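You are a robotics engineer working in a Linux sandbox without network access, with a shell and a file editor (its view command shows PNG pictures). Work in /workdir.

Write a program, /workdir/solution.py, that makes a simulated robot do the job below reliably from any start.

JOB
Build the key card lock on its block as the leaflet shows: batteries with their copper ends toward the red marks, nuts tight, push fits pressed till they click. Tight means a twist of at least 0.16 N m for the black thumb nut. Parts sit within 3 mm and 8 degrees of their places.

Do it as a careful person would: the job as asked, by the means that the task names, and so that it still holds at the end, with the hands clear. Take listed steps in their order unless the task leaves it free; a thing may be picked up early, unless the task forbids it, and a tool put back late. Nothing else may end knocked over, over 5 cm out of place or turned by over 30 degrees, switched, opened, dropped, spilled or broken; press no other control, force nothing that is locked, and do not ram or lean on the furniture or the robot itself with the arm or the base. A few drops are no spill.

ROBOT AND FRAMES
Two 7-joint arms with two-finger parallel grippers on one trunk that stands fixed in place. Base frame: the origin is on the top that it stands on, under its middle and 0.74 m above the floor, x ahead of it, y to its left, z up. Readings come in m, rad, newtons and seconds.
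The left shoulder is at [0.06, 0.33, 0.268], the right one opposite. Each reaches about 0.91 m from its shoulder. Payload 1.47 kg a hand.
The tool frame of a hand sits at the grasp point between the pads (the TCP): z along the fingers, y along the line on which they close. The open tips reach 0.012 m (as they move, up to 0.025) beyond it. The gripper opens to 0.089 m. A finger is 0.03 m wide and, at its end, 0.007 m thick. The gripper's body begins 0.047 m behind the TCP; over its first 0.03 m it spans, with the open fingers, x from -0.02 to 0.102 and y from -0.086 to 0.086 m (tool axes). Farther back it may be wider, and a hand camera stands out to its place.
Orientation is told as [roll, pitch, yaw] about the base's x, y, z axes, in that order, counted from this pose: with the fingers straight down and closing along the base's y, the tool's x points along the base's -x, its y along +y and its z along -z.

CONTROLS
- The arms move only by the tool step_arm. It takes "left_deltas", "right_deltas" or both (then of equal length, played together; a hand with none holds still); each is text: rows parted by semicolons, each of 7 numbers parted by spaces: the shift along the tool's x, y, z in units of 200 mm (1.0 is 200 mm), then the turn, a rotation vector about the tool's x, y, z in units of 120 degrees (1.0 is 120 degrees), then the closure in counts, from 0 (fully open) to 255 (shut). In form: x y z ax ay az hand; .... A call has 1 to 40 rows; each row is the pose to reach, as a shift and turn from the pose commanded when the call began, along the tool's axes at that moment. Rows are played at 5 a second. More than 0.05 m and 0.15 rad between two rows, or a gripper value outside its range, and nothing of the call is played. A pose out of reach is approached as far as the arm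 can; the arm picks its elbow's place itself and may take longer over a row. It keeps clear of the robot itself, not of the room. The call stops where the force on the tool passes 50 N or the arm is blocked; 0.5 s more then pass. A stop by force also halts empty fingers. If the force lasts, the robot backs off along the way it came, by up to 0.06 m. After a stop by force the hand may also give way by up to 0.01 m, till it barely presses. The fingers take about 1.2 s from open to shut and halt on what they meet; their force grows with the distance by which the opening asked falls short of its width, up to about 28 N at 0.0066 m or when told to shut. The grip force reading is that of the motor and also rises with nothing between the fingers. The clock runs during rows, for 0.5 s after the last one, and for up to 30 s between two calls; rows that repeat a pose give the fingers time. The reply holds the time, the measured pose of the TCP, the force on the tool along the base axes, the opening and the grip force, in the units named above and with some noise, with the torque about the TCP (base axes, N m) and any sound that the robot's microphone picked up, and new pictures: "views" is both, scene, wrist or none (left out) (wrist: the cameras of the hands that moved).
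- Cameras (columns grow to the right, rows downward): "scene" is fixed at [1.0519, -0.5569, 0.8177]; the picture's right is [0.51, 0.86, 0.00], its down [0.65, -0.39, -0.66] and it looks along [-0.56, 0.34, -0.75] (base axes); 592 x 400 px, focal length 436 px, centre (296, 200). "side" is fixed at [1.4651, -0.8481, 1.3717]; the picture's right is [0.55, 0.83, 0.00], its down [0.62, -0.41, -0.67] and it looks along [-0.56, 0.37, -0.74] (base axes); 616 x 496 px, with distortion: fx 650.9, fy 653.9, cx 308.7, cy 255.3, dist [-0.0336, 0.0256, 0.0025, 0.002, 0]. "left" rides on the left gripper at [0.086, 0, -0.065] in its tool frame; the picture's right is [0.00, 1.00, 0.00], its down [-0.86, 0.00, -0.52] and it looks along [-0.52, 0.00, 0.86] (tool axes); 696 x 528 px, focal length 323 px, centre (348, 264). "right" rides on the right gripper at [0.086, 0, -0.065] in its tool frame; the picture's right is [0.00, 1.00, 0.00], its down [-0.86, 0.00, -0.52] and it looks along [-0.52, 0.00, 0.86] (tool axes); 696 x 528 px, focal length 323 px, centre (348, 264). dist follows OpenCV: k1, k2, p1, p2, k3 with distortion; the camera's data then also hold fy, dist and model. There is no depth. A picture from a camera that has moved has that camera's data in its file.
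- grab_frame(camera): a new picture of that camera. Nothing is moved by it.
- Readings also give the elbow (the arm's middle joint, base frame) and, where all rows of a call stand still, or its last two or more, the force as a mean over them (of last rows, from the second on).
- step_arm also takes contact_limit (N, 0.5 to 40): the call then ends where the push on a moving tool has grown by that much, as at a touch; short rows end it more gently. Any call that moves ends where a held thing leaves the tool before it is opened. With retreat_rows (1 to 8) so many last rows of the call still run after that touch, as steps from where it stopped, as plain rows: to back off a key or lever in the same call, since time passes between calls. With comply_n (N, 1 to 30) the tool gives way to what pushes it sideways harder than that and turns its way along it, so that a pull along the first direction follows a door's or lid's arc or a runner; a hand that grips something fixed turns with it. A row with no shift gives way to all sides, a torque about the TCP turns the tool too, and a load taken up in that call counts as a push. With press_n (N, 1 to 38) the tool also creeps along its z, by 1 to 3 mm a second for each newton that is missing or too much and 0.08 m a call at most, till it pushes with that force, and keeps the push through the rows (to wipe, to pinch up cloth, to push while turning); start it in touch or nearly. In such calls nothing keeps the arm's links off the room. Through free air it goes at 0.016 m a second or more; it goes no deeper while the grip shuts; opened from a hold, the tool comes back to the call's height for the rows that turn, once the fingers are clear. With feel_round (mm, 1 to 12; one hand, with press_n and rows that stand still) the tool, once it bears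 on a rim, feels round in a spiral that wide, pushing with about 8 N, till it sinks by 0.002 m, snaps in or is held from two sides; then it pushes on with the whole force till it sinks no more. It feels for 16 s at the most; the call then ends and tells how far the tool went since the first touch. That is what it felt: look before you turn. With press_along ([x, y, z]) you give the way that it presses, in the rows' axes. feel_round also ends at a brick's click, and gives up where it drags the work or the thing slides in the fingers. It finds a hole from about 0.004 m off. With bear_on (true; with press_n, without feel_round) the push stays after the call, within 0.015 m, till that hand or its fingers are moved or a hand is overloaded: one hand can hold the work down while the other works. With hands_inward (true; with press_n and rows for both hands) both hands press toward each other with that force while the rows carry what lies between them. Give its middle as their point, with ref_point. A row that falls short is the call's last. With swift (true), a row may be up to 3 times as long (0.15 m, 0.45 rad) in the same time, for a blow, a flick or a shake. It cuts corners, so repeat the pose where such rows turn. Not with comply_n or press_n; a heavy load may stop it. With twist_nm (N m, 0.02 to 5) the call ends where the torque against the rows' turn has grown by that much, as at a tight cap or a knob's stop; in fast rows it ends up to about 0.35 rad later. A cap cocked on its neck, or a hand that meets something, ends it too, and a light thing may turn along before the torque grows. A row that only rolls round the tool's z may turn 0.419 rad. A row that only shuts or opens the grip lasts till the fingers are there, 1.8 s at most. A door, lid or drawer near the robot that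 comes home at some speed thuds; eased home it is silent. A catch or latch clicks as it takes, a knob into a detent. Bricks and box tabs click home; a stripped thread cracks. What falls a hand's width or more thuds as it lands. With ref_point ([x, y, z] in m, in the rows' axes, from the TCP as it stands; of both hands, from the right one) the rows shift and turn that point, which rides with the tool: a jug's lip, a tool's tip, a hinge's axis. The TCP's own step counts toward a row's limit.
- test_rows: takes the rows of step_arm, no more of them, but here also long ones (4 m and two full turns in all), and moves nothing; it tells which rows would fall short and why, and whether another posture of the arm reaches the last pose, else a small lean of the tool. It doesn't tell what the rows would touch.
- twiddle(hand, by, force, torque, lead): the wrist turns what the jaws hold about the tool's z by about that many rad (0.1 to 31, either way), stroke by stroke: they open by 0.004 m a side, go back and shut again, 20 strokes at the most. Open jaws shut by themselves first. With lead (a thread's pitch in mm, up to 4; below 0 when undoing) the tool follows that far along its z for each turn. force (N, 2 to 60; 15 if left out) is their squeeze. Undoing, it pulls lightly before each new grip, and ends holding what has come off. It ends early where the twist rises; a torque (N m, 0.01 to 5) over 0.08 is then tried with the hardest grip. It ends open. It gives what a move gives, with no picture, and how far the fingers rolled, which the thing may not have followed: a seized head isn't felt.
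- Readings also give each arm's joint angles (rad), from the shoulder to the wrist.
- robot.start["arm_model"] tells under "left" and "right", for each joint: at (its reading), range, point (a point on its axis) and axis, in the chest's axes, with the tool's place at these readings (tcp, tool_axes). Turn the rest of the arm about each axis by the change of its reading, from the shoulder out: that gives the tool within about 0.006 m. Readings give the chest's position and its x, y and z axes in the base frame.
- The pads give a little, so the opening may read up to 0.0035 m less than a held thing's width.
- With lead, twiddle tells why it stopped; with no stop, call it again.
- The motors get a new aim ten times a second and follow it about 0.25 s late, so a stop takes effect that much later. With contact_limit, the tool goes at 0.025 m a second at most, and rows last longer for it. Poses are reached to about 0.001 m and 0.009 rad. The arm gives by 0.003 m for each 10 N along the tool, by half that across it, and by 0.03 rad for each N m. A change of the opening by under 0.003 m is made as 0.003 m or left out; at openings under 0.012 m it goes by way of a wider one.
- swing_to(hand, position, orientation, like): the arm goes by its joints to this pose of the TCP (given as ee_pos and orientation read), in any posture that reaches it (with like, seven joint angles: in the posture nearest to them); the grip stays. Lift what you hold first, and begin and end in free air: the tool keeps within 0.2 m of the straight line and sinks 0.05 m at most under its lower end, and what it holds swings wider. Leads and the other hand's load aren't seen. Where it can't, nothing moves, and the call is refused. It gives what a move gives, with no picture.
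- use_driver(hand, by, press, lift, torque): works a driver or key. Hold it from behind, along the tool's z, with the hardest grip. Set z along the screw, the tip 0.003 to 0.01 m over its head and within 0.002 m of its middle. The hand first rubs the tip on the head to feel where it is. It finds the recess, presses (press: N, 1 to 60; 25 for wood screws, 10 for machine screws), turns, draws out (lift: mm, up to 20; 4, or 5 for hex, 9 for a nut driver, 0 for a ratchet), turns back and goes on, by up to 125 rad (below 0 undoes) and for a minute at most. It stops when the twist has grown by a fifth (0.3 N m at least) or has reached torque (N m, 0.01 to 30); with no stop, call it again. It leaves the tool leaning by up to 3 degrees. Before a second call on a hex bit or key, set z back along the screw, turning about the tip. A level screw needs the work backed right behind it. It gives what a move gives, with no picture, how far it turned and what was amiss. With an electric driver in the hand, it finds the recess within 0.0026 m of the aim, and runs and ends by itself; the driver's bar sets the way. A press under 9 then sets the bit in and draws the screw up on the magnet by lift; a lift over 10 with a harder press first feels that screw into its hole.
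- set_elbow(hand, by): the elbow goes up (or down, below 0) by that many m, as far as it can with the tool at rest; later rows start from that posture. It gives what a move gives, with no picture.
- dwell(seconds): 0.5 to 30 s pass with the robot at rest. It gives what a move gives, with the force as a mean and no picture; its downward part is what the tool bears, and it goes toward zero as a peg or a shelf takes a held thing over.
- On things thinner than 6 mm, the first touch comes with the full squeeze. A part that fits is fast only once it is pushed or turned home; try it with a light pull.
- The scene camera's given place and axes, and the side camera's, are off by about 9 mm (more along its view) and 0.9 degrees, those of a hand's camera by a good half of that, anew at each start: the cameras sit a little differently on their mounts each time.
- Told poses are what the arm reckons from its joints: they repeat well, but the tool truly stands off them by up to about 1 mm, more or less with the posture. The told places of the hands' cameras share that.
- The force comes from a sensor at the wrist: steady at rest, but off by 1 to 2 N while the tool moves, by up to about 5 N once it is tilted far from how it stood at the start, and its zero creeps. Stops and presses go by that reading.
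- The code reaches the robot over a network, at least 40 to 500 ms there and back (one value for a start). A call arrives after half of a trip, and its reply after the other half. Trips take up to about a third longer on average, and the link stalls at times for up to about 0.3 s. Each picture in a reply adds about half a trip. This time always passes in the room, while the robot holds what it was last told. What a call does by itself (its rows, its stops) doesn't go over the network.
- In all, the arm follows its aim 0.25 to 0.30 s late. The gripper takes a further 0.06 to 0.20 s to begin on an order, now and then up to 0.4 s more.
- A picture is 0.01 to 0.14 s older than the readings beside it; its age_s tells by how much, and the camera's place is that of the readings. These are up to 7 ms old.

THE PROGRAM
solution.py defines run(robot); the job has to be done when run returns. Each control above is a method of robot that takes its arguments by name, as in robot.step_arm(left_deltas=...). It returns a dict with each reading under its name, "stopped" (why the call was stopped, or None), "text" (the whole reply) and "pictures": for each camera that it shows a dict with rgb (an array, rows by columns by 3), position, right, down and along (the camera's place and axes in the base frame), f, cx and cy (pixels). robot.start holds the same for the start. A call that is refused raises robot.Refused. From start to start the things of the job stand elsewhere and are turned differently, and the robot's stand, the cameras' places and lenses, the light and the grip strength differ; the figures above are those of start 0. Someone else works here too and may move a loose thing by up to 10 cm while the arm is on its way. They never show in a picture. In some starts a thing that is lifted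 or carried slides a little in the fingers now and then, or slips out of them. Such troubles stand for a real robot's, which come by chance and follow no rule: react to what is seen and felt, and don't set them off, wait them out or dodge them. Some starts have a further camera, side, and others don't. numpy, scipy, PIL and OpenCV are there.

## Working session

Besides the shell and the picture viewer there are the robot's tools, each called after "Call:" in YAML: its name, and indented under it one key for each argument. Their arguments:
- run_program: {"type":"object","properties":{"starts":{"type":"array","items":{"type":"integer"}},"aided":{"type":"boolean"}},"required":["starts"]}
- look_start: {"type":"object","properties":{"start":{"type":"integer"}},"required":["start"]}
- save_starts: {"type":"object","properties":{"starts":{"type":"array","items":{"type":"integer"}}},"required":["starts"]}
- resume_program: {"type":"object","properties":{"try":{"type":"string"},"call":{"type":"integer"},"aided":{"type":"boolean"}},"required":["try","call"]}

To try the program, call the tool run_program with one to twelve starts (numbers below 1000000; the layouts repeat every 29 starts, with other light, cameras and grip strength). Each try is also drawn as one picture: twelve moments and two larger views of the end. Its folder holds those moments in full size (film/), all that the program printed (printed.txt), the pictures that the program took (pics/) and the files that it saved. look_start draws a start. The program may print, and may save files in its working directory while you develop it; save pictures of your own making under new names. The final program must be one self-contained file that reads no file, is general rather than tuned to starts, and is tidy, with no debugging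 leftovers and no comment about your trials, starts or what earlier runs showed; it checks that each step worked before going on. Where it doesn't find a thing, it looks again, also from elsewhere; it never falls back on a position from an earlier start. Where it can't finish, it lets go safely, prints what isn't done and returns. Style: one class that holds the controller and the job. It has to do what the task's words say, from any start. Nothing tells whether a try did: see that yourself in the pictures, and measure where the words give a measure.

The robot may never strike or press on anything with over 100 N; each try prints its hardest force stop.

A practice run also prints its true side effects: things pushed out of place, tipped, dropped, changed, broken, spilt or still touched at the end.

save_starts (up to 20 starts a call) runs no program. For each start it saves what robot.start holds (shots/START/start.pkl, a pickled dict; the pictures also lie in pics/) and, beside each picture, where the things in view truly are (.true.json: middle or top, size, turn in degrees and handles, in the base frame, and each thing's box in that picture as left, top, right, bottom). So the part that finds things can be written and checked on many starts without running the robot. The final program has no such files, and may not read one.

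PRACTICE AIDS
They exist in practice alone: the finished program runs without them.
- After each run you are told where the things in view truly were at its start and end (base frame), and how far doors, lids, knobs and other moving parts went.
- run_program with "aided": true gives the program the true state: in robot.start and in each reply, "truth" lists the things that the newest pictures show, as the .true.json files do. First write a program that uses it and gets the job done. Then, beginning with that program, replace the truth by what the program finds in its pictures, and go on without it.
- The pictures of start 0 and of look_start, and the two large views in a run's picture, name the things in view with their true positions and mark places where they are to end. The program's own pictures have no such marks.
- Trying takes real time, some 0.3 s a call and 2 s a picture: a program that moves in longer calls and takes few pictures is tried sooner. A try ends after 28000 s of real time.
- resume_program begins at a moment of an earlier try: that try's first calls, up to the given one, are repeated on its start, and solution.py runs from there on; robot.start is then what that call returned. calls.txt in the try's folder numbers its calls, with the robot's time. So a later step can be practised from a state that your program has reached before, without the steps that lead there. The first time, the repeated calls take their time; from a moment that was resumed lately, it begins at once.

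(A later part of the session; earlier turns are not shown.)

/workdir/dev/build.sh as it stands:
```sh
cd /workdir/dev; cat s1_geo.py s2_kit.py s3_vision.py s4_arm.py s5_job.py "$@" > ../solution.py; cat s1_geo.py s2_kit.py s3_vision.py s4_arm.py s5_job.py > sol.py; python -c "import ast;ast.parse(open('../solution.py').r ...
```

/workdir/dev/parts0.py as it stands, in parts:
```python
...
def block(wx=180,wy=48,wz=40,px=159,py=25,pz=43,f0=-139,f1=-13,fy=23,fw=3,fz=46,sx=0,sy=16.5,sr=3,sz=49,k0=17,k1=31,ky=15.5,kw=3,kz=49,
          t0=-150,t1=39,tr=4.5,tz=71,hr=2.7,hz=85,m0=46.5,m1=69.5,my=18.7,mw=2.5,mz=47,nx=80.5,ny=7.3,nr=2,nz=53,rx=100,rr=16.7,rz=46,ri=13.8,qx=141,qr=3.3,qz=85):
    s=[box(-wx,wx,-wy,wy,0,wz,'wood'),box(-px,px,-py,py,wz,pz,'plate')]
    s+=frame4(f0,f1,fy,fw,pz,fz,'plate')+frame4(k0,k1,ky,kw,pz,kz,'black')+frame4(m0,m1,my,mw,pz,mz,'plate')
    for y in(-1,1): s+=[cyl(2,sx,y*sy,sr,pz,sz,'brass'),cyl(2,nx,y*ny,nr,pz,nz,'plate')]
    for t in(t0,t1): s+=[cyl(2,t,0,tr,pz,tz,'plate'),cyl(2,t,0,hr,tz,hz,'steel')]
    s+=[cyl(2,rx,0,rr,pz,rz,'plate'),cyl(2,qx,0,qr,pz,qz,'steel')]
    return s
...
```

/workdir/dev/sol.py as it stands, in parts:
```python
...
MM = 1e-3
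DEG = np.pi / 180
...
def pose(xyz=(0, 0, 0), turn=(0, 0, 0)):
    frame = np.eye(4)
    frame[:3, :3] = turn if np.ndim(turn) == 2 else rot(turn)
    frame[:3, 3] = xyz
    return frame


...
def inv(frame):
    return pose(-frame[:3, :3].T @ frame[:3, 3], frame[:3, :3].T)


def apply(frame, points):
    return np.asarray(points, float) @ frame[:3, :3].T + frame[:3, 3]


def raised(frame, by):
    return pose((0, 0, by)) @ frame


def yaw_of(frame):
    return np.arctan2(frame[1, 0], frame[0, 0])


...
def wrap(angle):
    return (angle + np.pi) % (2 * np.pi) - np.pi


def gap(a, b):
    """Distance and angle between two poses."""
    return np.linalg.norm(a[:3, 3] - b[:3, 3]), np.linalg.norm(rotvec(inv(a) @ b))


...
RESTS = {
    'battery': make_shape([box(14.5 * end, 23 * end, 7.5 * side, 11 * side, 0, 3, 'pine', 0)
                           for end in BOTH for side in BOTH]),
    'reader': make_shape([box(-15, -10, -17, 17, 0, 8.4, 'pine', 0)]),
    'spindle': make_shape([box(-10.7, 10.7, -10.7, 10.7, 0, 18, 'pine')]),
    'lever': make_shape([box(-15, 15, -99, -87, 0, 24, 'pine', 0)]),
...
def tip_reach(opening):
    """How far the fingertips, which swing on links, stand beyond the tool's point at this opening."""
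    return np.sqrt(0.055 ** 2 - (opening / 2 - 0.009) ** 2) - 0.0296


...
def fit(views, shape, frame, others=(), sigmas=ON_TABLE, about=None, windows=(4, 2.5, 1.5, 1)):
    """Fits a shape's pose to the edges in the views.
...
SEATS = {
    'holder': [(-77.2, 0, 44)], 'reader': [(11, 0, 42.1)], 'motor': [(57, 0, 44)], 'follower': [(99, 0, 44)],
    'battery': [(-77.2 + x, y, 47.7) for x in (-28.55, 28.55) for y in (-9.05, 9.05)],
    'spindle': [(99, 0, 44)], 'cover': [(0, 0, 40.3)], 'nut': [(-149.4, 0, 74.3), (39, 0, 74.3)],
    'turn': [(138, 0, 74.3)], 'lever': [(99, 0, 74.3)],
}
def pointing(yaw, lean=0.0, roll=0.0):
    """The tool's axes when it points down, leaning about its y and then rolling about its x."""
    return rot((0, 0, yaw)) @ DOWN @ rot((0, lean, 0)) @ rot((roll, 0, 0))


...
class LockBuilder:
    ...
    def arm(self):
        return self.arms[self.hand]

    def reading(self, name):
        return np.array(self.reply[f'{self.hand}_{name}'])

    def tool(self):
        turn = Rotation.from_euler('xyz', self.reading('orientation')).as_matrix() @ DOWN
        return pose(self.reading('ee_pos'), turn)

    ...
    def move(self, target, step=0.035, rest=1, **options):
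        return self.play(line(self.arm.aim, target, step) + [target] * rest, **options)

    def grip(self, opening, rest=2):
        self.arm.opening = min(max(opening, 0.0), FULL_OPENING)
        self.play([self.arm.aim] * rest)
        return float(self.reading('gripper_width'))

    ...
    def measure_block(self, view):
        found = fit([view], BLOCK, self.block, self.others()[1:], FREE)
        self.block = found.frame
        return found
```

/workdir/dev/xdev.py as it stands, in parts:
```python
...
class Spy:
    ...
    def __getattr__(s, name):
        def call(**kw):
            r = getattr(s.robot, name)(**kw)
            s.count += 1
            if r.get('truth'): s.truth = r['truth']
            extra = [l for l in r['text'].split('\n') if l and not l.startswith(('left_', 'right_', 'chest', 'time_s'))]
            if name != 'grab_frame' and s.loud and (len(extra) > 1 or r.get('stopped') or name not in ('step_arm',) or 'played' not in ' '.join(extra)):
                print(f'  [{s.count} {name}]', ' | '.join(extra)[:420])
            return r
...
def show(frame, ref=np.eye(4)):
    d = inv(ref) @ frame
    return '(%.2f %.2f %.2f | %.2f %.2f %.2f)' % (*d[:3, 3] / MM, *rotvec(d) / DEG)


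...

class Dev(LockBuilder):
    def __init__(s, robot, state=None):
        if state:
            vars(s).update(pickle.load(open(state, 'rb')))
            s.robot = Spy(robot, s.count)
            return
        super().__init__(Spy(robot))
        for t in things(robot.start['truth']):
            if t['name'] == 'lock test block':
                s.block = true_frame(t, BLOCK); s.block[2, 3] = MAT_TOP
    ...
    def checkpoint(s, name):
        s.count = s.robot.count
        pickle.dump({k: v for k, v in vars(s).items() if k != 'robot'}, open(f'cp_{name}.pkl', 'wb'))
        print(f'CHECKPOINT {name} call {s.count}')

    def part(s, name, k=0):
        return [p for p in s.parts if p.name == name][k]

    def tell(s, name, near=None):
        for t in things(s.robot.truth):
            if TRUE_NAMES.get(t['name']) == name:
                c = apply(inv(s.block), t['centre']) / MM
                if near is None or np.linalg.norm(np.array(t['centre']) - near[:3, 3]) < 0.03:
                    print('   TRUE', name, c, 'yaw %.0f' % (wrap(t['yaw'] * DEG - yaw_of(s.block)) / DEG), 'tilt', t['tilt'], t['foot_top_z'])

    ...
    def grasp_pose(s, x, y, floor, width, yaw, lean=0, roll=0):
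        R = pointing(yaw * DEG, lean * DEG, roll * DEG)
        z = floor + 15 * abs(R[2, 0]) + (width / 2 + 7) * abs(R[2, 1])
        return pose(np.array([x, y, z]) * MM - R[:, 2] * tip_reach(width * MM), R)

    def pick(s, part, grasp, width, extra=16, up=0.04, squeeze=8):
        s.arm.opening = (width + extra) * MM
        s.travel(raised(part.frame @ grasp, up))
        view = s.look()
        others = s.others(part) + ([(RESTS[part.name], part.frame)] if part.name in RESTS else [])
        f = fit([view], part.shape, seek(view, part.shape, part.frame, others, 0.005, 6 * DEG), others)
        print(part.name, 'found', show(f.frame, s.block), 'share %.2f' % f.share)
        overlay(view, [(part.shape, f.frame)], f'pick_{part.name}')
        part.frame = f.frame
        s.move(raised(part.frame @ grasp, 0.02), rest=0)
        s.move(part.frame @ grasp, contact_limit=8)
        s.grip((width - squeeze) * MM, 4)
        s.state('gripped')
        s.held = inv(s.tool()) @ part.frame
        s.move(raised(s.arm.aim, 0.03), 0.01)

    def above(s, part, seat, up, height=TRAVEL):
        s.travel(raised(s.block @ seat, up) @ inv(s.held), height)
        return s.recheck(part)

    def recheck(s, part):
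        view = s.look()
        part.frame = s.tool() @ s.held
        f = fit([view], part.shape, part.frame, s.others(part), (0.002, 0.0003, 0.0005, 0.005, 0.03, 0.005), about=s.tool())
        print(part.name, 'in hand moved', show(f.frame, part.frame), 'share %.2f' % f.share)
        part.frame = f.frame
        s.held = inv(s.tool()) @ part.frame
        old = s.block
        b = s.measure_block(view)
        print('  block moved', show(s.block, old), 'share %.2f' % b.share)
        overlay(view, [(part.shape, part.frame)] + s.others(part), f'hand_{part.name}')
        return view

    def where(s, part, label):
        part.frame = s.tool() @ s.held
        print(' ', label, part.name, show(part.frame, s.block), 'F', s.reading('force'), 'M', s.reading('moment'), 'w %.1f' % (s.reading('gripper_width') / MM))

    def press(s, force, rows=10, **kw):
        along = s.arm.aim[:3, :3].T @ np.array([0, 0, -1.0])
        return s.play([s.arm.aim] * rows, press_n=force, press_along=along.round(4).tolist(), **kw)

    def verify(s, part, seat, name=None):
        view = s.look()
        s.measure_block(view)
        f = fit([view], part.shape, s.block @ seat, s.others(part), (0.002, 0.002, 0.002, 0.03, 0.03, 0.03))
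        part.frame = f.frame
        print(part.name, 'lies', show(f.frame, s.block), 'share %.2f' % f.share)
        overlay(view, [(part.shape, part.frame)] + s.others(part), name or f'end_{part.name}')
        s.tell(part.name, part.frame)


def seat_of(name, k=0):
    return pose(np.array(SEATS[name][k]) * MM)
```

View /tmp/m.png

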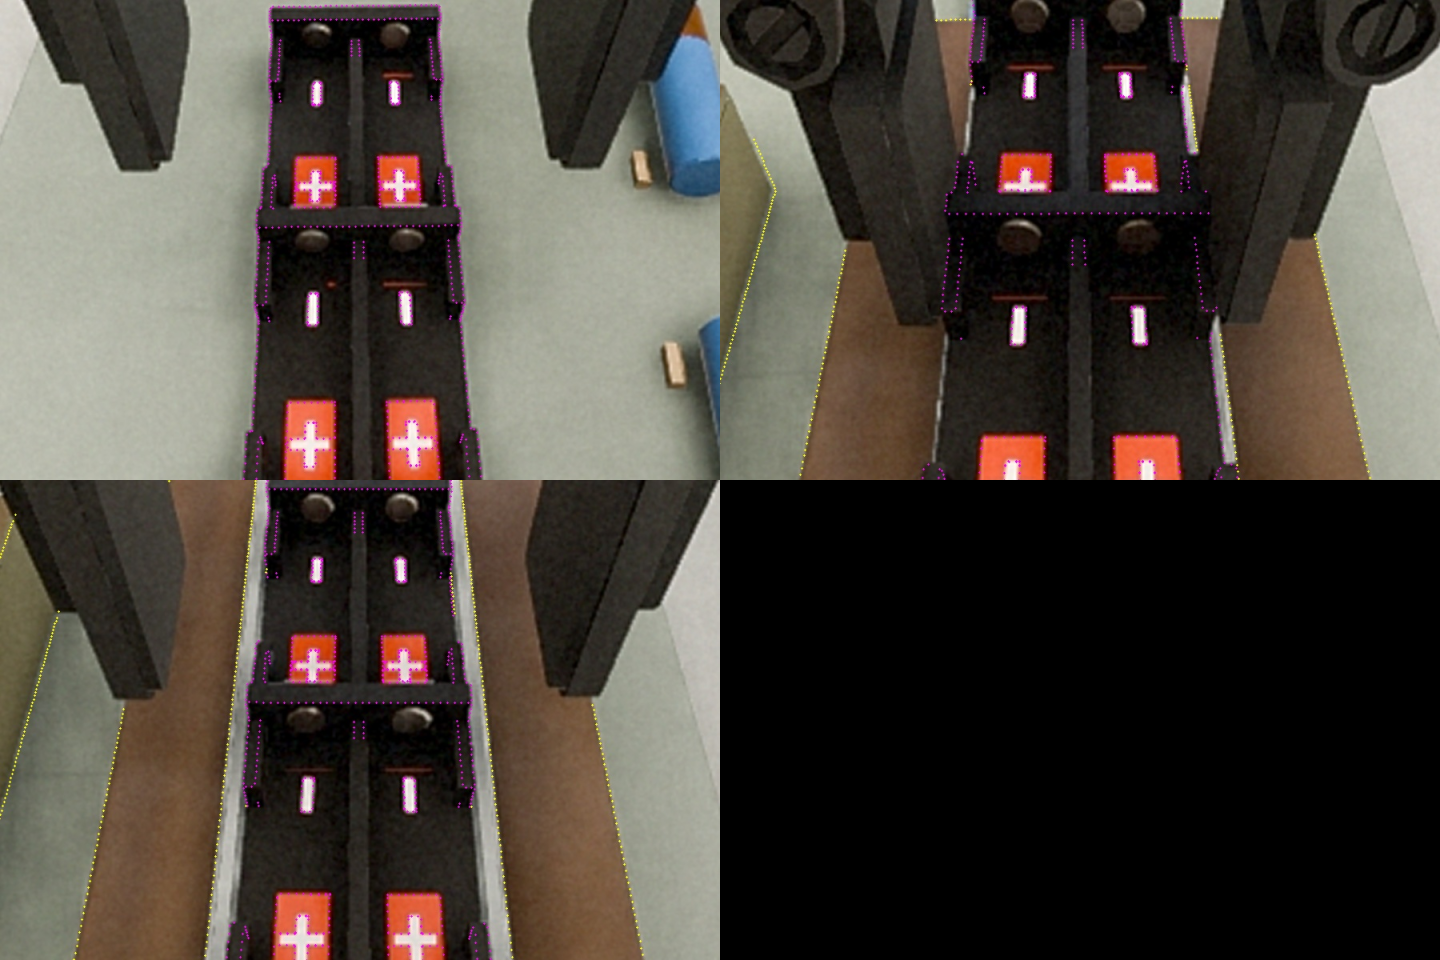

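```bash
cd /workdir/dev; python - <<'EOF'
s=open('xdev.py').read()
s=s.replace("""not l.startswith(('left_', 'right_', 'chest', 'time_s'))]""","""not l.startswith(('left_', 'right_', 'chest', 'time_s', 'left joints', 'right joints'))]""")
s=s.replace("""if name != 'grab_frame' and s.loud and (len(extra) > 1 or r.get('stopped') or name not in ('step_arm',) or 'played' not in ' '.join(extra)):""","""if name != 'grab_frame' and s.loud and extra:""")
s=s.replace("' | '.join(extra)[:420])","' | '.join(extra).replace('the force on the tool changed by as much as was asked; the commanded pose now lies on the row\\'s line, as far along as the tool got', 'TOUCH')[:420])")
s=s.replace("""def seat_of(""","""    def poke(s, point, yaw, forces, lean=0, ref=None):
        R = s.block[:3, :3] @ pointing(yaw * DEG, lean * DEG)
        at = pose(apply(s.block, np.array(point) * MM) - R[:, 2] * tip_reach(0), R)
        s.move(raised(at, 0.012))
        s.grip(0, 3)
        s.move(raised(at, -0.004), 0.004, contact_limit=3)
        tip = lambda: apply(inv(s.block) @ s.tool(), (0, 0, tip_reach(0))) / MM
        print('   poke touch', tip(), s.reading('force'))
        for f in forces:
            s.press(f, 7)
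            print('   poke', f, tip(), s.reading('force'))
            if 'heard' in s.reply['text']: break
        s.move(raised(s.arm.aim, 0.03))
        s.arm.opening = 0.06
        s.move(raised(at, 0.035), rest=3)


def seat_of(""").replace("s.tell(part.name, part.frame)\n\n\n    def poke","s.tell(part.name, part.frame)\n\n    def poke")
open('xdev.py','w').write(s)
EOF
cat > /tmp/x1.py <<'EOF'
def run(robot):
    d = Dev(robot, '/workdir/runs/009_start0/cp_holder.pkl')
    order = [0, 2, 1, 3]
    for k in range(4):
        p = d.part('battery', k); seat = seat_of('battery', order[k])
        same = abs(wrap(yaw_of(p.frame) - yaw_of(d.block))) < 1
        yaw = 180
        d.pick(p, d.grasp_pose(0, 0, 5.0, 14, yaw), 14, extra=14)
        d.above(p, seat, 0.022)
        d.move(raised(d.block @ seat, 0.012) @ inv(d.held))
        d.move(raised(d.block @ seat, -0.002) @ inv(d.held), 0.002, contact_limit=3)
        d.where(p, 'touch')
        if k == 0: d.checkpoint('bat_touch')
        d.move(raised(d.arm.aim, 0.0005 if k < 2 else 0.0015))
        d.grip(0.018, 4)
        d.move(raised(d.arm.aim, 0.012))
        d.arm.opening = 0.05
        d.move(raised(d.arm.aim, 0.02), rest=3)
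        d.verify(p, seat, f'bat{k}_laid')
        x, y, z = SEATS['battery'][order[k]]
        d.poke((x, y, z + 14), 180, (8, 14, 20, 26, 32, 38))
        d.verify(p, seat, f'bat{k}_end')
    d.checkpoint('batteries')
EOF
sh build.sh xdev.py /tmp/x1.py
cat > sheet.py <<'EOF'
import cv2,numpy as np,sys,os
run=sys.argv[1]; names=sys.argv[2:]
cols=2 if len(names)<=4 else 3
z=0.8 if cols==2 else 0.55
ims=[]
for n in names:
    f=f'/workdir/runs/{run}/{n}.jpg'
    im=cv2.imread(f) if os.path.exists(f) else np.zeros((600,900,3),np.uint8)
    im=cv2.resize(im,None,fx=z,fy=z,interpolation=cv2.INTER_AREA); cv2.putText(im,n,(4,16),0,0.55,(0,255,0),1); ims.append(im)
while len(ims)%cols: ims.append(ims[0]*0)
cv2.imwrite('/tmp/m.png',np.vstack([np.hstack(ims[i:i+cols]) for i in range(0,len(ims),cols)]))
EOF
```

```text
(no output)
```

Call:
resume_program:
  try: "009_start0"
  call: 29
  aided: true

```text
start 0: the program ran to its end; ended at 205 s after 90 calls; force stops 0; side effects: none; picture: runs/010_start0/film.png
truly, at the start (base frame, m): lock test block middle [0.581, -0.098, 0.051], turned 8.0 degrees; brass follower middle [0.822, -0.091, 0.015], turned -12.0 degrees; square spindle middle [0.84, -0.176, 0.033], turned 8.0 degrees; lock cover middle [0.598, -0.213, 0.025], turned 8.0 degrees; battery holder middle [0.321, -0.292, 0.016], turned 12.0 degrees; lock battery middle [0.258, -0.173, 0.015], turned 8.0 degrees; lock battery middle [0.342, -0.161, 0.015], turned -172.0 degrees; lock battery middle [0.266, -0.228, 0.015], turned -172.0 degrees; lock battery middle [0.35, -0.215, 0.015], turned 8.0 degrees; card reader module middle [0.472, -0.316, 0.019], turned 8.0 degrees; clutch motor middle [0.55, -0.304, 0.017], turned 78.0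 degrees; black thumb nut middle [0.634, -0.292, 0.015], turned 8.0 degrees; black thumb nut middle [0.696, -0.283, 0.015], turned 8.0 degrees; lever handle middle [0.909, -0.135, 0.029], turned 8.0 degrees; privacy turn middle [0.763, -0.273, 0.02], turned 38.0 degrees; door lock leaflet middle [0.492, 0.119, 0.133], turned 5.0 degrees
truly, at the end (base frame, m): lock test block middle [0.581, -0.097, 0.051], turned 8.0 degrees; brass follower middle [0.822, -0.091, 0.015], turned -12.0 degrees; square spindle middle [0.84, -0.176, 0.033], turned 8.0 degrees; lock cover middle [0.598, -0.213, 0.025], turned 8.0 degrees; battery holder middle [0.505, -0.109, 0.059], turned 8.0 degrees; lock battery middle [0.479, -0.121, 0.062], turned 8.0 degrees; lock battery middle [0.535, -0.113, 0.062], turned 7.0 degrees; lock battery middle [0.476, -0.104, 0.062], turned 8.0 degrees; lock battery middle [0.532, -0.096, 0.062], turned 9.0 degrees; card reader module middle [0.472, -0.315, 0.019], turned 8.0 degrees; clutch motor middle [0.55, -0.304, 0.017], turned 78.0 degrees; black thumb nut middle [0.635, -0.292, 0.015], turned 8.0 degrees; black thumb nut middle [0.696, -0.283, 0.015], turned 8.0 degrees; lever handle middle [0.91, -0.135, 0.029], turned 8.0 degrees; privacy turn middle [0.763, -0.273, 0.02], turned 38.0 degrees; door lock kit board middle [0.592, -0.172, 0.016], turned 8.0 degrees
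rm] stopped in row 4 (right hand): TOUCH
   poke touch [-48.82  -9.02  66.61] [ 0.2 -0.3  0. ]
   poke 8 [-48.27  -8.38  65.51] [-2.4 -0.7  7.5]
  [72 step_arm] heard: snap
   poke 14 [-48.2   -8.23  60.51] [-5.3 -2.4 14.1]
battery lies (-47.31 -9.01 49.88 | -0.00 -1.21 -1.29) share 0.92
   TRUE battery [-48.85  -9.15  53.79] yaw -1 tilt 10 [0.054, 0.07]
battery found (-330.36 -82.69 0.24 | 0.15 -0.04 179.77) share 0.87
  gripped tool (-330.53 -82.55 30.44 | 0.20 0.10 -0.14) F [0.  0.1 0.1] M [-0.01  0.    0.  ] w 13.6 18.4
battery in hand moved (0.41 -0.15 0.27 | -0.04 -0.38 0.08) share 0.50
  block moved (0.96 0.52 -0.16 | 0.01 0.03 0.01) share 0.91
  [85 step_arm] stopped in row 4 (right hand): TOUCH
  touch battery (-105.24 9.77 55.27 | -0.14 -0.03 -0.30) F [-0.3 -0.1  0.4] M [-0.01  0.   -0.01] w 13.6
battery lies (-105.09 9.66 54.72 | -0.05 -3.38 -0.26) share 0.85
   TRUE battery [-106.24   -9.08   53.85] yaw -0 tilt 21 [0.053, 0.071]
   TRUE battery [-106.56    9.17   60.83] yaw -0 tilt 12 [0.059, 0.078]
  [93 step_arm] stopped in row 4 (right hand): TOUCH
   poke touch [-105.37    9.05   66.67] [ 0.1 -0.1 -0.1]
  [94 step_arm] heard: snap
   poke 8 [-104.91    9.08   60.97] [-0.9 -0.3  3.2]
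battery lies (-104.39 9.03 50.01 | 0.00 -1.19 -0.67) share 0.91
   TRUE battery [-106.08   -9.06   53.76] yaw -0 tilt 21 [0.053, 0.071]
   TRUE battery [-106.55    8.2    53.77] yaw -0 tilt 5 [0.054, 0.07]
battery found (-246.65 -82.58 -0.20 | 0.05 0.04 0.20) share 0.83
  gripped tool (-246.74 -82.68 30.40 | 0.11 -0.01 -179.65) F [0.2 0.1 0. ] M [0.01 0.01 0.  ] w 13.6 21.7
battery in hand moved (-0.21 -0.13 0.31 | -0.04 0.42 0.18) share 0.45
  block moved (-0.39 -0.17 -0.36 | 0.09 -0.07 -0.01) share 0.85
  [107 step_arm] stopped in row 5 (right hand): TOUCH
  touch battery (-49.28 9.33 54.15 | -0.03 -0.16 -0.13) F [-0.2 -0.1  0.4] M [-0.02  0.02 -0.01] w 13.6
battery lies (-48.17 8.71 54.89 | 0.03 -2.78 0.54) share 0.84
   TRUE battery [-48.98  -9.39  53.72] yaw -1 tilt 10 [0.054, 0.07]
   TRUE battery [-49.44   7.87  60.71] yaw 1 tilt 15 [0.059, 0.078]
  [115 step_arm] stopped in row 5 (right hand): TOUCH
   poke touch [-48.05   8.69  65.55] [ 0.1  0.2 -0.1]
  [116 step_arm] heard: snap
   poke 8 [-47.95   8.98  60.25] [-0.8 -0.5  6.7]
battery lies (-47.15 9.02 50.08 | 0.00 -1.36 0.54) share 0.85
   TRUE battery [-49.15  -9.35  54.01] yaw -1 tilt 11 [0.054, 0.07]
   TRUE battery [-49.63   7.9   53.99] yaw 1 tilt 16 [0.053, 0.071]
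CHECKPOINT batteries call 119
```

```bash
cd /workdir; head -42 runs/010_start0/printed.txt | cut -c1-170; python dev/sheet.py 010_start0 hand_battery bat0_laid bat0_end bat2_laid bat3_laid bat3_end
```

```text
battery found (-331.29 -26.95 0.56 | -0.01 0.08 0.25) share 0.85
  gripped tool (-330.38 -27.47 30.76 | 0.06 -0.20 -179.89) F [0.1 0.  0.4] M [-0.02  0.03  0.  ] w 13.6 21.8
battery in hand moved (0.23 -0.55 0.26 | -0.17 -0.77 0.19) share 0.47
  block moved (0.10 -0.16 0.33 | -0.05 0.02 -0.04) share 0.89
  [39 step_arm] stopped in row 4 (right hand): TOUCH
  touch battery (-105.11 -9.05 55.15 | -0.14 0.04 0.02) F [-0.2 -0.3  0.7] M [ 0.01 -0.01  0.  ] w 13.6
CHECKPOINT bat_touch call 39
battery lies (-102.80 -8.88 55.79 | -0.01 2.38 -0.14) share 0.55
   TRUE battery [-106.75   -8.67   60.72] yaw -0 tilt 15 [0.059, 0.079]
  [47 step_arm] stopped in row 4 (right hand): TOUCH
   poke touch [-105.13   -8.88   66.66] [-0.1  0.   0.1]
   poke 8 [-105.03   -8.68   64.86] [-2.5 -1.2  9. ]
  [49 step_arm] heard: snap
   poke 14 [-105.15   -7.96   60.56] [-3.9 -1.5 11.4]
battery lies (-104.75 -9.05 49.14 | 0.00 -0.91 -0.29) share 0.88
   TRUE battery [-105.94   -8.88   53.75] yaw -0 tilt 21 [0.053, 0.071]
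battery found (-245.71 -27.58 -0.02 | 0.15 -0.00 179.85) share 0.86
  gripped tool (-245.47 -27.84 30.38 | -0.11 0.21 -0.12) F [ 0.1 -0.1  0.2] M [0.01 0.01 0.  ] w 13.6 17.9
battery in hand moved (3.29 0.43 0.12 | 0.13 -1.21 0.08) share 0.81
  block moved (-0.44 -0.00 -0.11 | -0.08 -0.05 -0.00) share 0.84
  [62 step_arm] stopped in row 3 (right hand): TOUCH
  touch battery (-46.29 -9.36 61.35 | -0.02 -0.15 -0.37) F [2.9 0.2 0.9] M [ 0.04 -0.07  0.  ] w 12.0
  [63 step_arm] stopped in row 2 (right hand): the held thing left the tool; the commanded pose is now the measured one
battery lies (-48.29 -8.81 54.64 | -0.01 -1.74 -1.35) share 0.86
   TRUE battery [-49.78  -8.96  59.77] yaw -1 tilt 19 [0.059, 0.078]
  [70 step_arm] stopped in row 4 (right hand): TOUCH
   poke touch [-48.82  -9.02  66.61] [ 0.2 -0.3  0. ]
   poke 8 [-48.27  -8.38  65.51] [-2.4 -0.7  7.5]
  [72 step_arm] heard: snap
   poke 14 [-48.2   -8.23  60.51] [-5.3 -2.4 14.1]
battery lies (-47.31 -9.01 49.88 | -0.00 -1.21 -1.29) share 0.92
   TRUE battery [-48.85  -9.15  53.79] yaw -1 tilt 10 [0.054, 0.07]
battery found (-330.36 -82.69 0.24 | 0.15 -0.04 179.77) share 0.87
  gripped tool (-330.53 -82.55 30.44 | 0.20 0.10 -0.14) F [0.  0.1 0.1] M [-0.01  0.    0.  ] w 13.6 18.4
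battery in hand moved (0.41 -0.15 0.27 | -0.04 -0.38 0.08) share 0.50
  block moved (0.96 0.52 -0.16 | 0.01 0.03 0.01) share 0.91
  [85 step_arm] stopped in row 4 (right hand): TOUCH
  touch battery (-105.24 9.77 55.27 | -0.14 -0.03 -0.30) F [-0.3 -0.1  0.4] M [-0.01  0.   -0.01] w 13.6
battery lies (-105.09 9.66 54.72 | -0.05 -3.38 -0.26) share 0.85
   TRUE battery [-106.24   -9.08   53.85] yaw -0 tilt 21 [0.053, 0.071]
   TRUE battery [-106.56    9.17   60.83] yaw -0 tilt 12 [0.059, 0.078]
  [93 step_arm] stopped in row 4 (right hand): TOUCH
```

View /tmp/m.png

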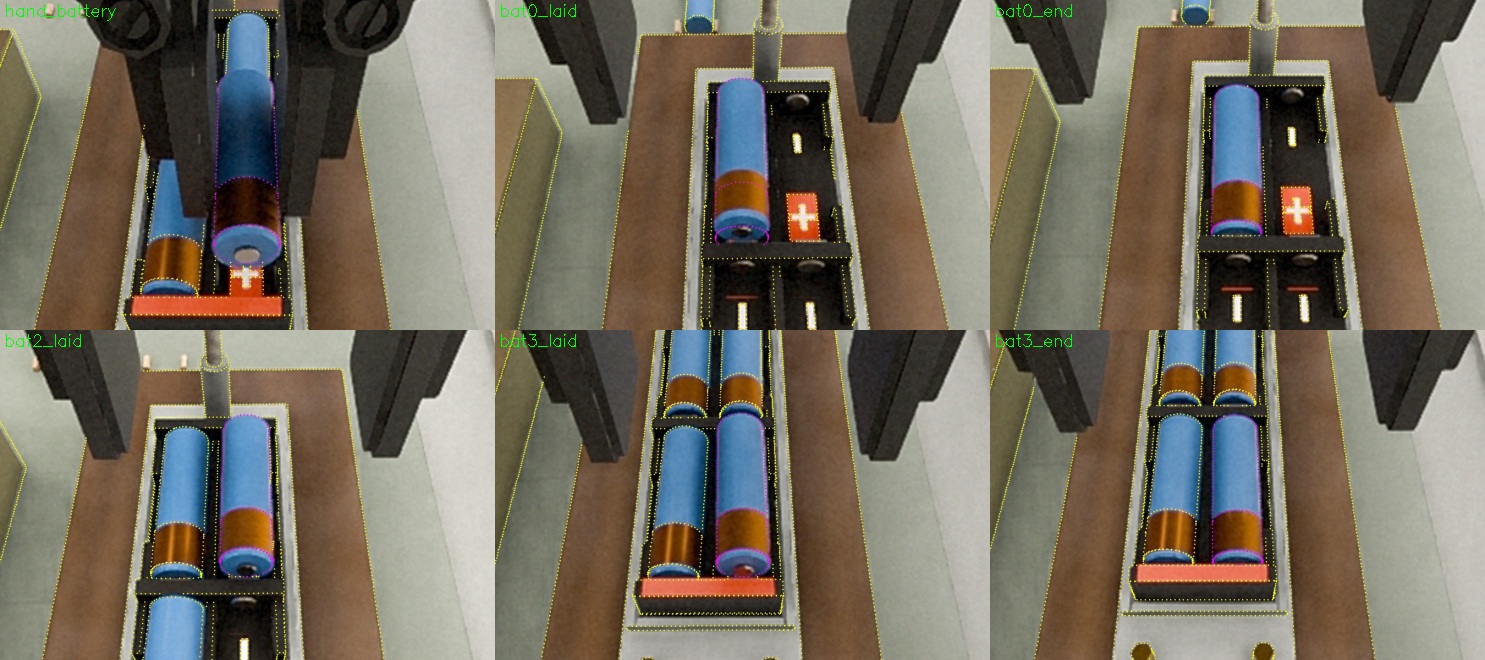

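```bash
cd /workdir/dev; python - <<'EOF'
s=open('xdev.py').read()
s=s.replace("""class Dev(LockBuilder):
""","""def dump(kind, d, view, part):
    v = SimpleNamespace(**vars(view)); v.rgb = view.rgb.astype(np.uint8); v.hides = []
    rec = dict(kind=kind, view=v, name=part and part.name, index=[p is part for p in d.parts].index(True) if part else None, tool=d.tool(),
               width=float(d.reading('gripper_width')), block=d.block, held=d.held, parts=[(p.name, p.frame) for p in d.parts], truth=d.robot.truth)
    pickle.dump(rec, open(f'v{d.robot.count:03d}_{kind}_{part and part.name}.pkl', 'wb'))


class Dev(LockBuilder):
""")
s=s.replace("""        others = s.others(part) + ([(RESTS""","""        dump('pick', s, view, part)
        others = s.others(part) + ([(RESTS""")
s=s.replace("""        part.frame = s.tool() @ s.held
        f = fit([view]""","""        part.frame = s.tool() @ s.held
        dump('hand', s, view, part)
        f = fit([view]""")
s=s.replace("""        part.frame = f.frame
        s.held = inv(s.tool()) @ part.frame
        old""","""        if gap(f.frame, part.frame)[0] < 1.2 * MM: part.frame = f.frame
        s.held = inv(s.tool()) @ part.frame
        old""")
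s=s.replace("""        s.measure_block(view)
        f = fit([view], part.shape, s.block @ seat""","""        s.measure_block(view)
        dump('end', s, view, part)
        f = fit([view], part.shape, s.block @ seat""")
s=s.replace("""        part.frame = f.frame
        print(part.name, 'lies', show(f.frame, s.block)""","""        part.frame = s.block @ seat
        print(part.name, 'lies', show(f.frame, s.block)""")
s=s.replace("""    def poke(s""","""    def insert(s, p, seat, over, forces, rel=12, feel=None):
        s.move(raised(s.block @ seat, over * MM) @ inv(s.held))
        s.move(raised(s.block @ seat, -0.004) @ inv(s.held), 0.002, contact_limit=4)
        s.where(p, 'touch')
        for f in forces:
            s.press(f, 7)
            s.where(p, f'press {f}')
            if 'heard' in s.reply['text']: break
        if forces:
            s.move(raised(s.arm.aim, 0.00025 * s.reading('force')[2]))
            s.where(p, 'relaxed')
        s.grip(s.reading('gripper_width') + rel * MM, 4)
        s.move(raised(s.arm.aim, 0.015))
        s.arm.opening = 0.06
        s.move(raised(s.arm.aim, 0.025), rest=3)
        s.verify(p, seat)

    def poke(s""")
open('xdev.py','w').write(s)
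EOF
cat > /tmp/x1.py <<'EOF'
def run(robot):
    d = Dev(robot, '/workdir/runs/010_start0/cp_batteries.pkl')
    for k, j in enumerate([0, 2, 1, 3]): d.part('battery', k).frame = d.block @ seat_of('battery', j)
    F = (8, 14, 20, 26, 32, 38)
    p = d.part('reader'); seat = seat_of('reader')
    d.pick(p, d.grasp_pose(-3, 0, 12, 22, 180), 22)
    d.above(p, seat, 0.02)
    d.insert(p, seat, 10, F)
    d.checkpoint('reader')
    p = d.part('motor'); seat = seat_of('motor')
    d.pick(p, d.grasp_pose(0, -0.75, 5.5, 30.5, 180), 30.5)
    d.above(p, seat, 0.02)
    d.insert(p, seat, 10, F)
    d.checkpoint('motor')
    p = d.part('follower'); seat = seat_of('follower')
    d.pick(p, d.grasp_pose(-6, 0, 4.3, 25.4, 180, 25), 25.4)
    d.above(p, seat, 0.02)
    d.insert(p, seat, 13, (8, 14, 20))
    d.checkpoint('follower')
    p = d.part('spindle'); seat = seat_of('spindle')
    d.pick(p, d.grasp_pose(0, 0, 28, 8, 180, 25), 8)
    d.above(p, seat, 0.025)
    d.checkpoint('spindle_above')
    d.insert(p, seat, 16, (8, 14, 20))
    d.checkpoint('spindle')
EOF
sh build.sh xdev.py /tmp/x1.py
```

```text
(no output)
```

Call:
resume_program:
  try: "010_start0"
  call: 119
  aided: true

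```text
start 0: the program ran to its end; ended at 330 s after 76 calls; force stops 0; side effects: none; picture: runs/011_start0/film.png
truly, at the start (base frame, m): lock test block middle [0.581, -0.098, 0.051], turned 8.0 degrees; brass follower middle [0.822, -0.091, 0.015], turned -12.0 degrees; square spindle middle [0.84, -0.176, 0.033], turned 8.0 degrees; lock cover middle [0.598, -0.213, 0.025], turned 8.0 degrees; battery holder middle [0.321, -0.292, 0.016], turned 12.0 degrees; lock battery middle [0.258, -0.173, 0.015], turned 8.0 degrees; lock battery middle [0.342, -0.161, 0.015], turned -172.0 degrees; lock battery middle [0.266, -0.228, 0.015], turned -172.0 degrees; lock battery middle [0.35, -0.215, 0.015], turned 8.0 degrees; card reader module middle [0.472, -0.316, 0.019], turned 8.0 degrees; clutch motor middle [0.55, -0.304, 0.017], turned 78.0 degrees; black thumb nut middle [0.634, -0.292, 0.015], turned 8.0 degrees; black thumb nut middle [0.696, -0.283, 0.015], turned 8.0 degrees; lever handle middle [0.909, -0.135, 0.029], turned 8.0 degrees; privacy turn middle [0.763, -0.273, 0.02], turned 38.0 degrees; door lock leaflet middle [0.492, 0.119, 0.133], turned 5.0 degrees
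truly, at the end (base frame, m): lock test block middle [0.582, -0.096, 0.051], turned 8.0 degrees; brass follower middle [0.823, -0.09, 0.015], turned -12.0 degrees; square spindle middle [0.684, -0.08, 0.076], turned 9.0 degrees; lock cover middle [0.597, -0.212, 0.025], turned 8.0 degrees; battery holder middle [0.505, -0.106, 0.059], turned 8.0 degrees; lock battery middle [0.479, -0.119, 0.062], turned 8.0 degrees; lock battery middle [0.535, -0.111, 0.062], turned 8.0 degrees; lock battery middle [0.265, -0.229, 0.015], turned -172.0 degrees; lock battery middle [0.532, -0.093, 0.062], turned 7.0 degrees; card reader module middle [0.592, -0.095, 0.065], turned 7.0 degrees; clutch motor middle [0.638, -0.088, 0.06], turned 8.0 degrees; black thumb nut middle [0.633, -0.291, 0.015], turned 8.0 degrees; black thumb nut middle [0.694, -0.282, 0.015], turned 8.0 degrees; lever handle middle [0.909, -0.134, 0.029], turned 8.0 degrees; privacy turn middle [0.762, -0.272, 0.02], turned 38.0 degrees; door lock kit board middle [0.591, -0.17, 0.016], turned 8.0 degrees
0
  press 20 motor (56.76 0.91 43.96 | 0.00 0.16 0.10) F [-10.5  -5.3  19.8] M [-0.14  0.36 -0.01] w 32.0
  [154 step_arm] heard: snap
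  press 26 motor (57.91 0.76 42.46 | 0.01 0.05 -0.02) F [-12.5  -6.   25.5] M [-0.07  0.5  -0.07] w 32.0
  relaxed motor (57.90 0.66 42.46 | 0.01 0.05 -0.02) F [-4.2 -2.2 13.7] M [-0.12  0.33 -0.05] w 32.0
motor lies (58.24 -0.16 43.98 | -0.74 -2.28 -0.45) share 0.71
   TRUE motor [56.12 -0.82 51.61] yaw -0 tilt 0 [0.051, 0.069]
CHECKPOINT motor call 159
follower found (242.84 -31.04 -0.78 | -0.04 0.12 -20.53) share 0.79
  gripped tool (227.60 -24.94 35.85 | -34.69 6.40 155.92) F [-1.7  0.2  2.7] M [ 0.01 -0.12  0.01] w 17.6 0.1
follower in hand moved (1.19 0.09 1.02 | 0.02 -1.27 0.01) share 0.13
  block moved (-0.39 -0.16 -0.05 | -0.13 -0.05 0.03) share 0.85
  [169 step_arm] stopped in row 10 (right hand): TOUCH
  touch follower (100.23 -0.69 43.87 | 0.22 -0.12 -0.21) F [ 0.4  0.5 -0.9] M [ 0.02 -0.13 -0.02] w 17.6
  press 8 follower (101.71 -0.75 37.85 | 0.16 -0.40 -0.35) F [-2.4 -1.1  7.4] M [ 0.03 -0.11  0.  ] w 18.4
  press 14 follower (101.80 -0.61 37.89 | 0.16 -0.52 -0.24) F [-5.9 -2.5 13.5] M [-0.04 -0.03 -0.02] w 18.4
  press 20 follower (101.96 -0.66 37.82 | 0.27 -0.63 -0.24) F [-9.4 -4.3 19.2] M [-0.11  0.05  0.02] w 18.4
  relaxed follower (101.88 -0.58 37.78 | 0.42 -0.52 -0.29) F [-5.7 -2.4 13.4] M [-0.07  0.   -0.01] w 18.4
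follower lies (100.65 0.41 45.61 | -0.86 1.17 -1.67) share 0.35
CHECKPOINT follower call 177
spindle found (242.60 -115.87 -1.53 | 0.20 0.21 1.15) share 0.82
  gripped tool (232.60 -116.05 55.50 | 37.89 0.93 -174.62) F [-0.9  0.  -0.4] M [ 0.06 -0.15  0.  ] w 8.0 27.7
spindle in hand moved (-1.03 0.43 -0.17 | 0.08 1.14 0.08) share 0.51
  block moved (0.14 -0.00 0.23 | -0.05 0.03 0.01) share 0.84
CHECKPOINT spindle_above call 185
  touch spindle (99.32 0.93 41.98 | 0.23 -0.05 -0.04) F [-0.3  1.   2.2] M [ 0.05 -0.13 -0.02] w 8.0
  press 8 spindle (99.95 1.14 41.98 | 0.23 -0.05 -0.04) F [-3.3 -0.6  7.6] M [ 0.01 -0.06 -0.01] w 8.0
  press 14 spindle (101.58 0.98 41.67 | 0.03 -0.57 -0.03) F [-5.1 -1.3 14.4] M [ 0.01 -0.02  0.  ] w 8.0
  press 20 spindle (103.73 1.16 41.49 | 0.13 -1.20 -0.10) F [-5.3 -1.7 19.6] M [ 0.01 -0.15 -0.02] w 8.0
  relaxed spindle (103.80 1.11 41.45 | 0.13 -0.97 -0.09) F [-2.   0.  13.1] M [ 0.05 -0.23 -0.02] w 8.0
spindle lies (98.33 0.61 43.85 | 0.61 -0.23 0.36) share 0.44
   TRUE spindle [102.73   0.58  67.38] yaw 1 tilt 0 [0.051, 0.102]
CHECKPOINT spindle call 195
```

```bash
cd /workdir; head -32 runs/011_start0/printed.txt | cut -c1-170; cat runs/011_start0/calls.txt | sed -n '70,125p' | tr '\n' ';'; python dev/sheet.py 011_start0 hand_reader end_reader hand_motor end_motor pick_follower hand_follower pick_spindle hand_spindle end_spindle
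```

```text
reader found (-139.58 -198.41 0.40 | -0.05 0.15 -0.18) share 0.79
  gripped tool (-142.74 -198.21 36.90 | 0.41 -0.11 179.47) F [0.2 0.2 0. ] M [-0.02  0.03 -0.01] w 22.0 27.3
reader in hand moved (-0.78 0.02 -0.48 | 0.13 1.19 0.14) share 0.58
  block moved (-1.42 0.92 -0.10 | -0.06 0.06 -0.18) share 0.84
  [129 step_arm] stopped in row 4 (right hand): TOUCH
  touch reader (10.14 0.37 47.93 | 0.30 0.18 0.27) F [-2.2  0.7  0.1] M [0.  0.1 0. ] w 22.0
  press 8 reader (10.13 0.44 46.64 | 0.24 0.07 0.16) F [-6.8 -1.4  7.7] M [-0.04  0.13 -0.01] w 22.0
  press 14 reader (10.30 0.50 46.05 | 0.36 -0.05 0.16) F [-10.   -3.   13.1] M [-0.03  0.13 -0.02] w 22.0
  press 20 reader (10.47 0.45 46.05 | 0.30 -0.16 0.16) F [-13.5  -5.2  20.3] M [ 0.01  0.22 -0.01] w 22.0
  press 26 reader (10.36 0.37 44.55 | 0.30 -0.16 0.16) F [-16.6  -6.9  25.6] M [ 0.05  0.25 -0.03] w 22.0
  press 32 reader (10.58 0.41 44.25 | 0.13 -0.16 -0.13) F [-19.9  -8.6  30.9] M [0.05 0.26 0.01] w 22.0
  press 38 reader (11.10 0.44 43.96 | 0.13 -0.33 -0.25) F [-23.4 -11.   37.8] M [ 0.13  0.3  -0.03] w 22.0
  relaxed reader (11.11 0.41 43.94 | 0.13 -0.05 -0.25) F [-14.2  -5.6  20.5] M [ 0.04  0.21 -0.05] w 22.0
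reader lies (10.23 0.47 45.62 | 0.08 -0.83 -0.15) share 0.80
   TRUE reader [10.43 -0.15 56.84] yaw -0 tilt 2 [0.055, 0.075]
CHECKPOINT reader call 140
motor found (-61.95 -200.78 -0.07 | 0.05 0.06 72.08) share 0.80
  gripped tool (-60.88 -200.73 30.73 | -0.28 -0.11 -107.73) F [ 0.2 -0.2  0.2] M [0.03 0.04 0.  ] w 32.0 22.5
motor in hand moved (0.51 -0.56 0.36 | -0.17 0.46 0.00) share 0.55
  block moved (0.27 -0.19 0.15 | -0.00 -0.03 0.02) share 0.89
  [150 step_arm] stopped in row 8 (right hand): TOUCH
  touch motor (56.39 0.52 44.27 | 0.12 0.16 0.21) F [0.2 0.1 0.5] M [ 0.01  0.05 -0.01] w 32.0
  press 8 motor (56.52 0.65 44.17 | 0.00 0.16 0.21) F [-3.5 -1.7  6.7] M [-0.04  0.13 -0.04] w 32.0
  press 14 motor (56.64 0.73 44.06 | 0.00 0.16 0.21) F [-6.8 -3.7 13.4] M [-0.08  0.28  0.  ] w 32.0
  press 20 motor (56.76 0.91 43.96 | 0.00 0.16 0.10) F [-10.5  -5.3  19.8] M [-0.14  0.36 -0.01] w 32.0
  [154 step_arm] heard: snap
  press 26 motor (57.91 0.76 42.46 | 0.01 0.05 -0.02) F [-12.5  -6.   25.5] M [-0.07  0.5  -0.07] w 32.0
  relaxed motor (57.90 0.66 42.46 | 0.01 0.05 -0.02) F [-4.2 -2.2 13.7] M [-0.12  0.33 -0.05] w 32.0
motor lies (58.24 -0.16 43.98 | -0.74 -2.28 -0.45) share 0.71
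   TRUE motor [56.12 -0.82 51.61] yaw -0 tilt 0 [0.051, 0.069]
CHECKPOINT motor call 159
follower found (242.84 -31.04 -0.78 | -0.04 0.12 -20.53) share 0.79
70 128.5 s step_arm;71 130.5 s step_arm;72 132.5 s step_arm;73 133.4 s step_arm;74 134.8 s step_arm;75 134.9 s grab_frame;76 143.4 s step_arm;77 143.4 s grab_frame;78 144.5 s step_arm;79 146.1 s step_arm;80 148.1 s step_arm;81 149.4 s step_arm;82 157.6 s step_arm;83 157.7 s grab_frame;84 158.9 s step_arm;85 160.9 s step_arm;86 161.9 s step_arm;87 163.7 s step_arm;88 164.6 s step_arm;89 166.0 s step_arm;90 166.1 s grab_frame;91 167.3 s step_arm;92 169.3 s step_arm;93 171.1 s step_arm;94 173.1 s step_arm;95 174.1 s step_arm;96 175.5 s step_arm;97 175.5 s grab_frame;98 178.7 s step_arm;99 178.8 s grab_frame;100 179.7 s step_arm;101 181.1 s step_arm;102 183.1 s step_arm;103 184.7 s step_arm;104 188.1 s step_arm;105 188.1 s grab_frame;106 189.3 s step_arm;107 190.4 s step_arm;108 191.4 s step_arm;109 193.0 s step_arm;110 194.0 s step_arm;111 195.4 s step_arm;112 195.4 s grab_frame;113 196.7 s step_arm;114 198.7 s step_arm;115 200.4 s step_arm;116 202.4 s step_arm;117 203.4 s step_arm;118 204.8 s step_arm;119 204.9 s grab_frame;120 208.4 s step_arm;121 208.4 s grab_frame;122 209.3 s step_arm;123 210.9 s step_arm;124 212.9 s step_arm;125 214.3 s step_arm;
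```

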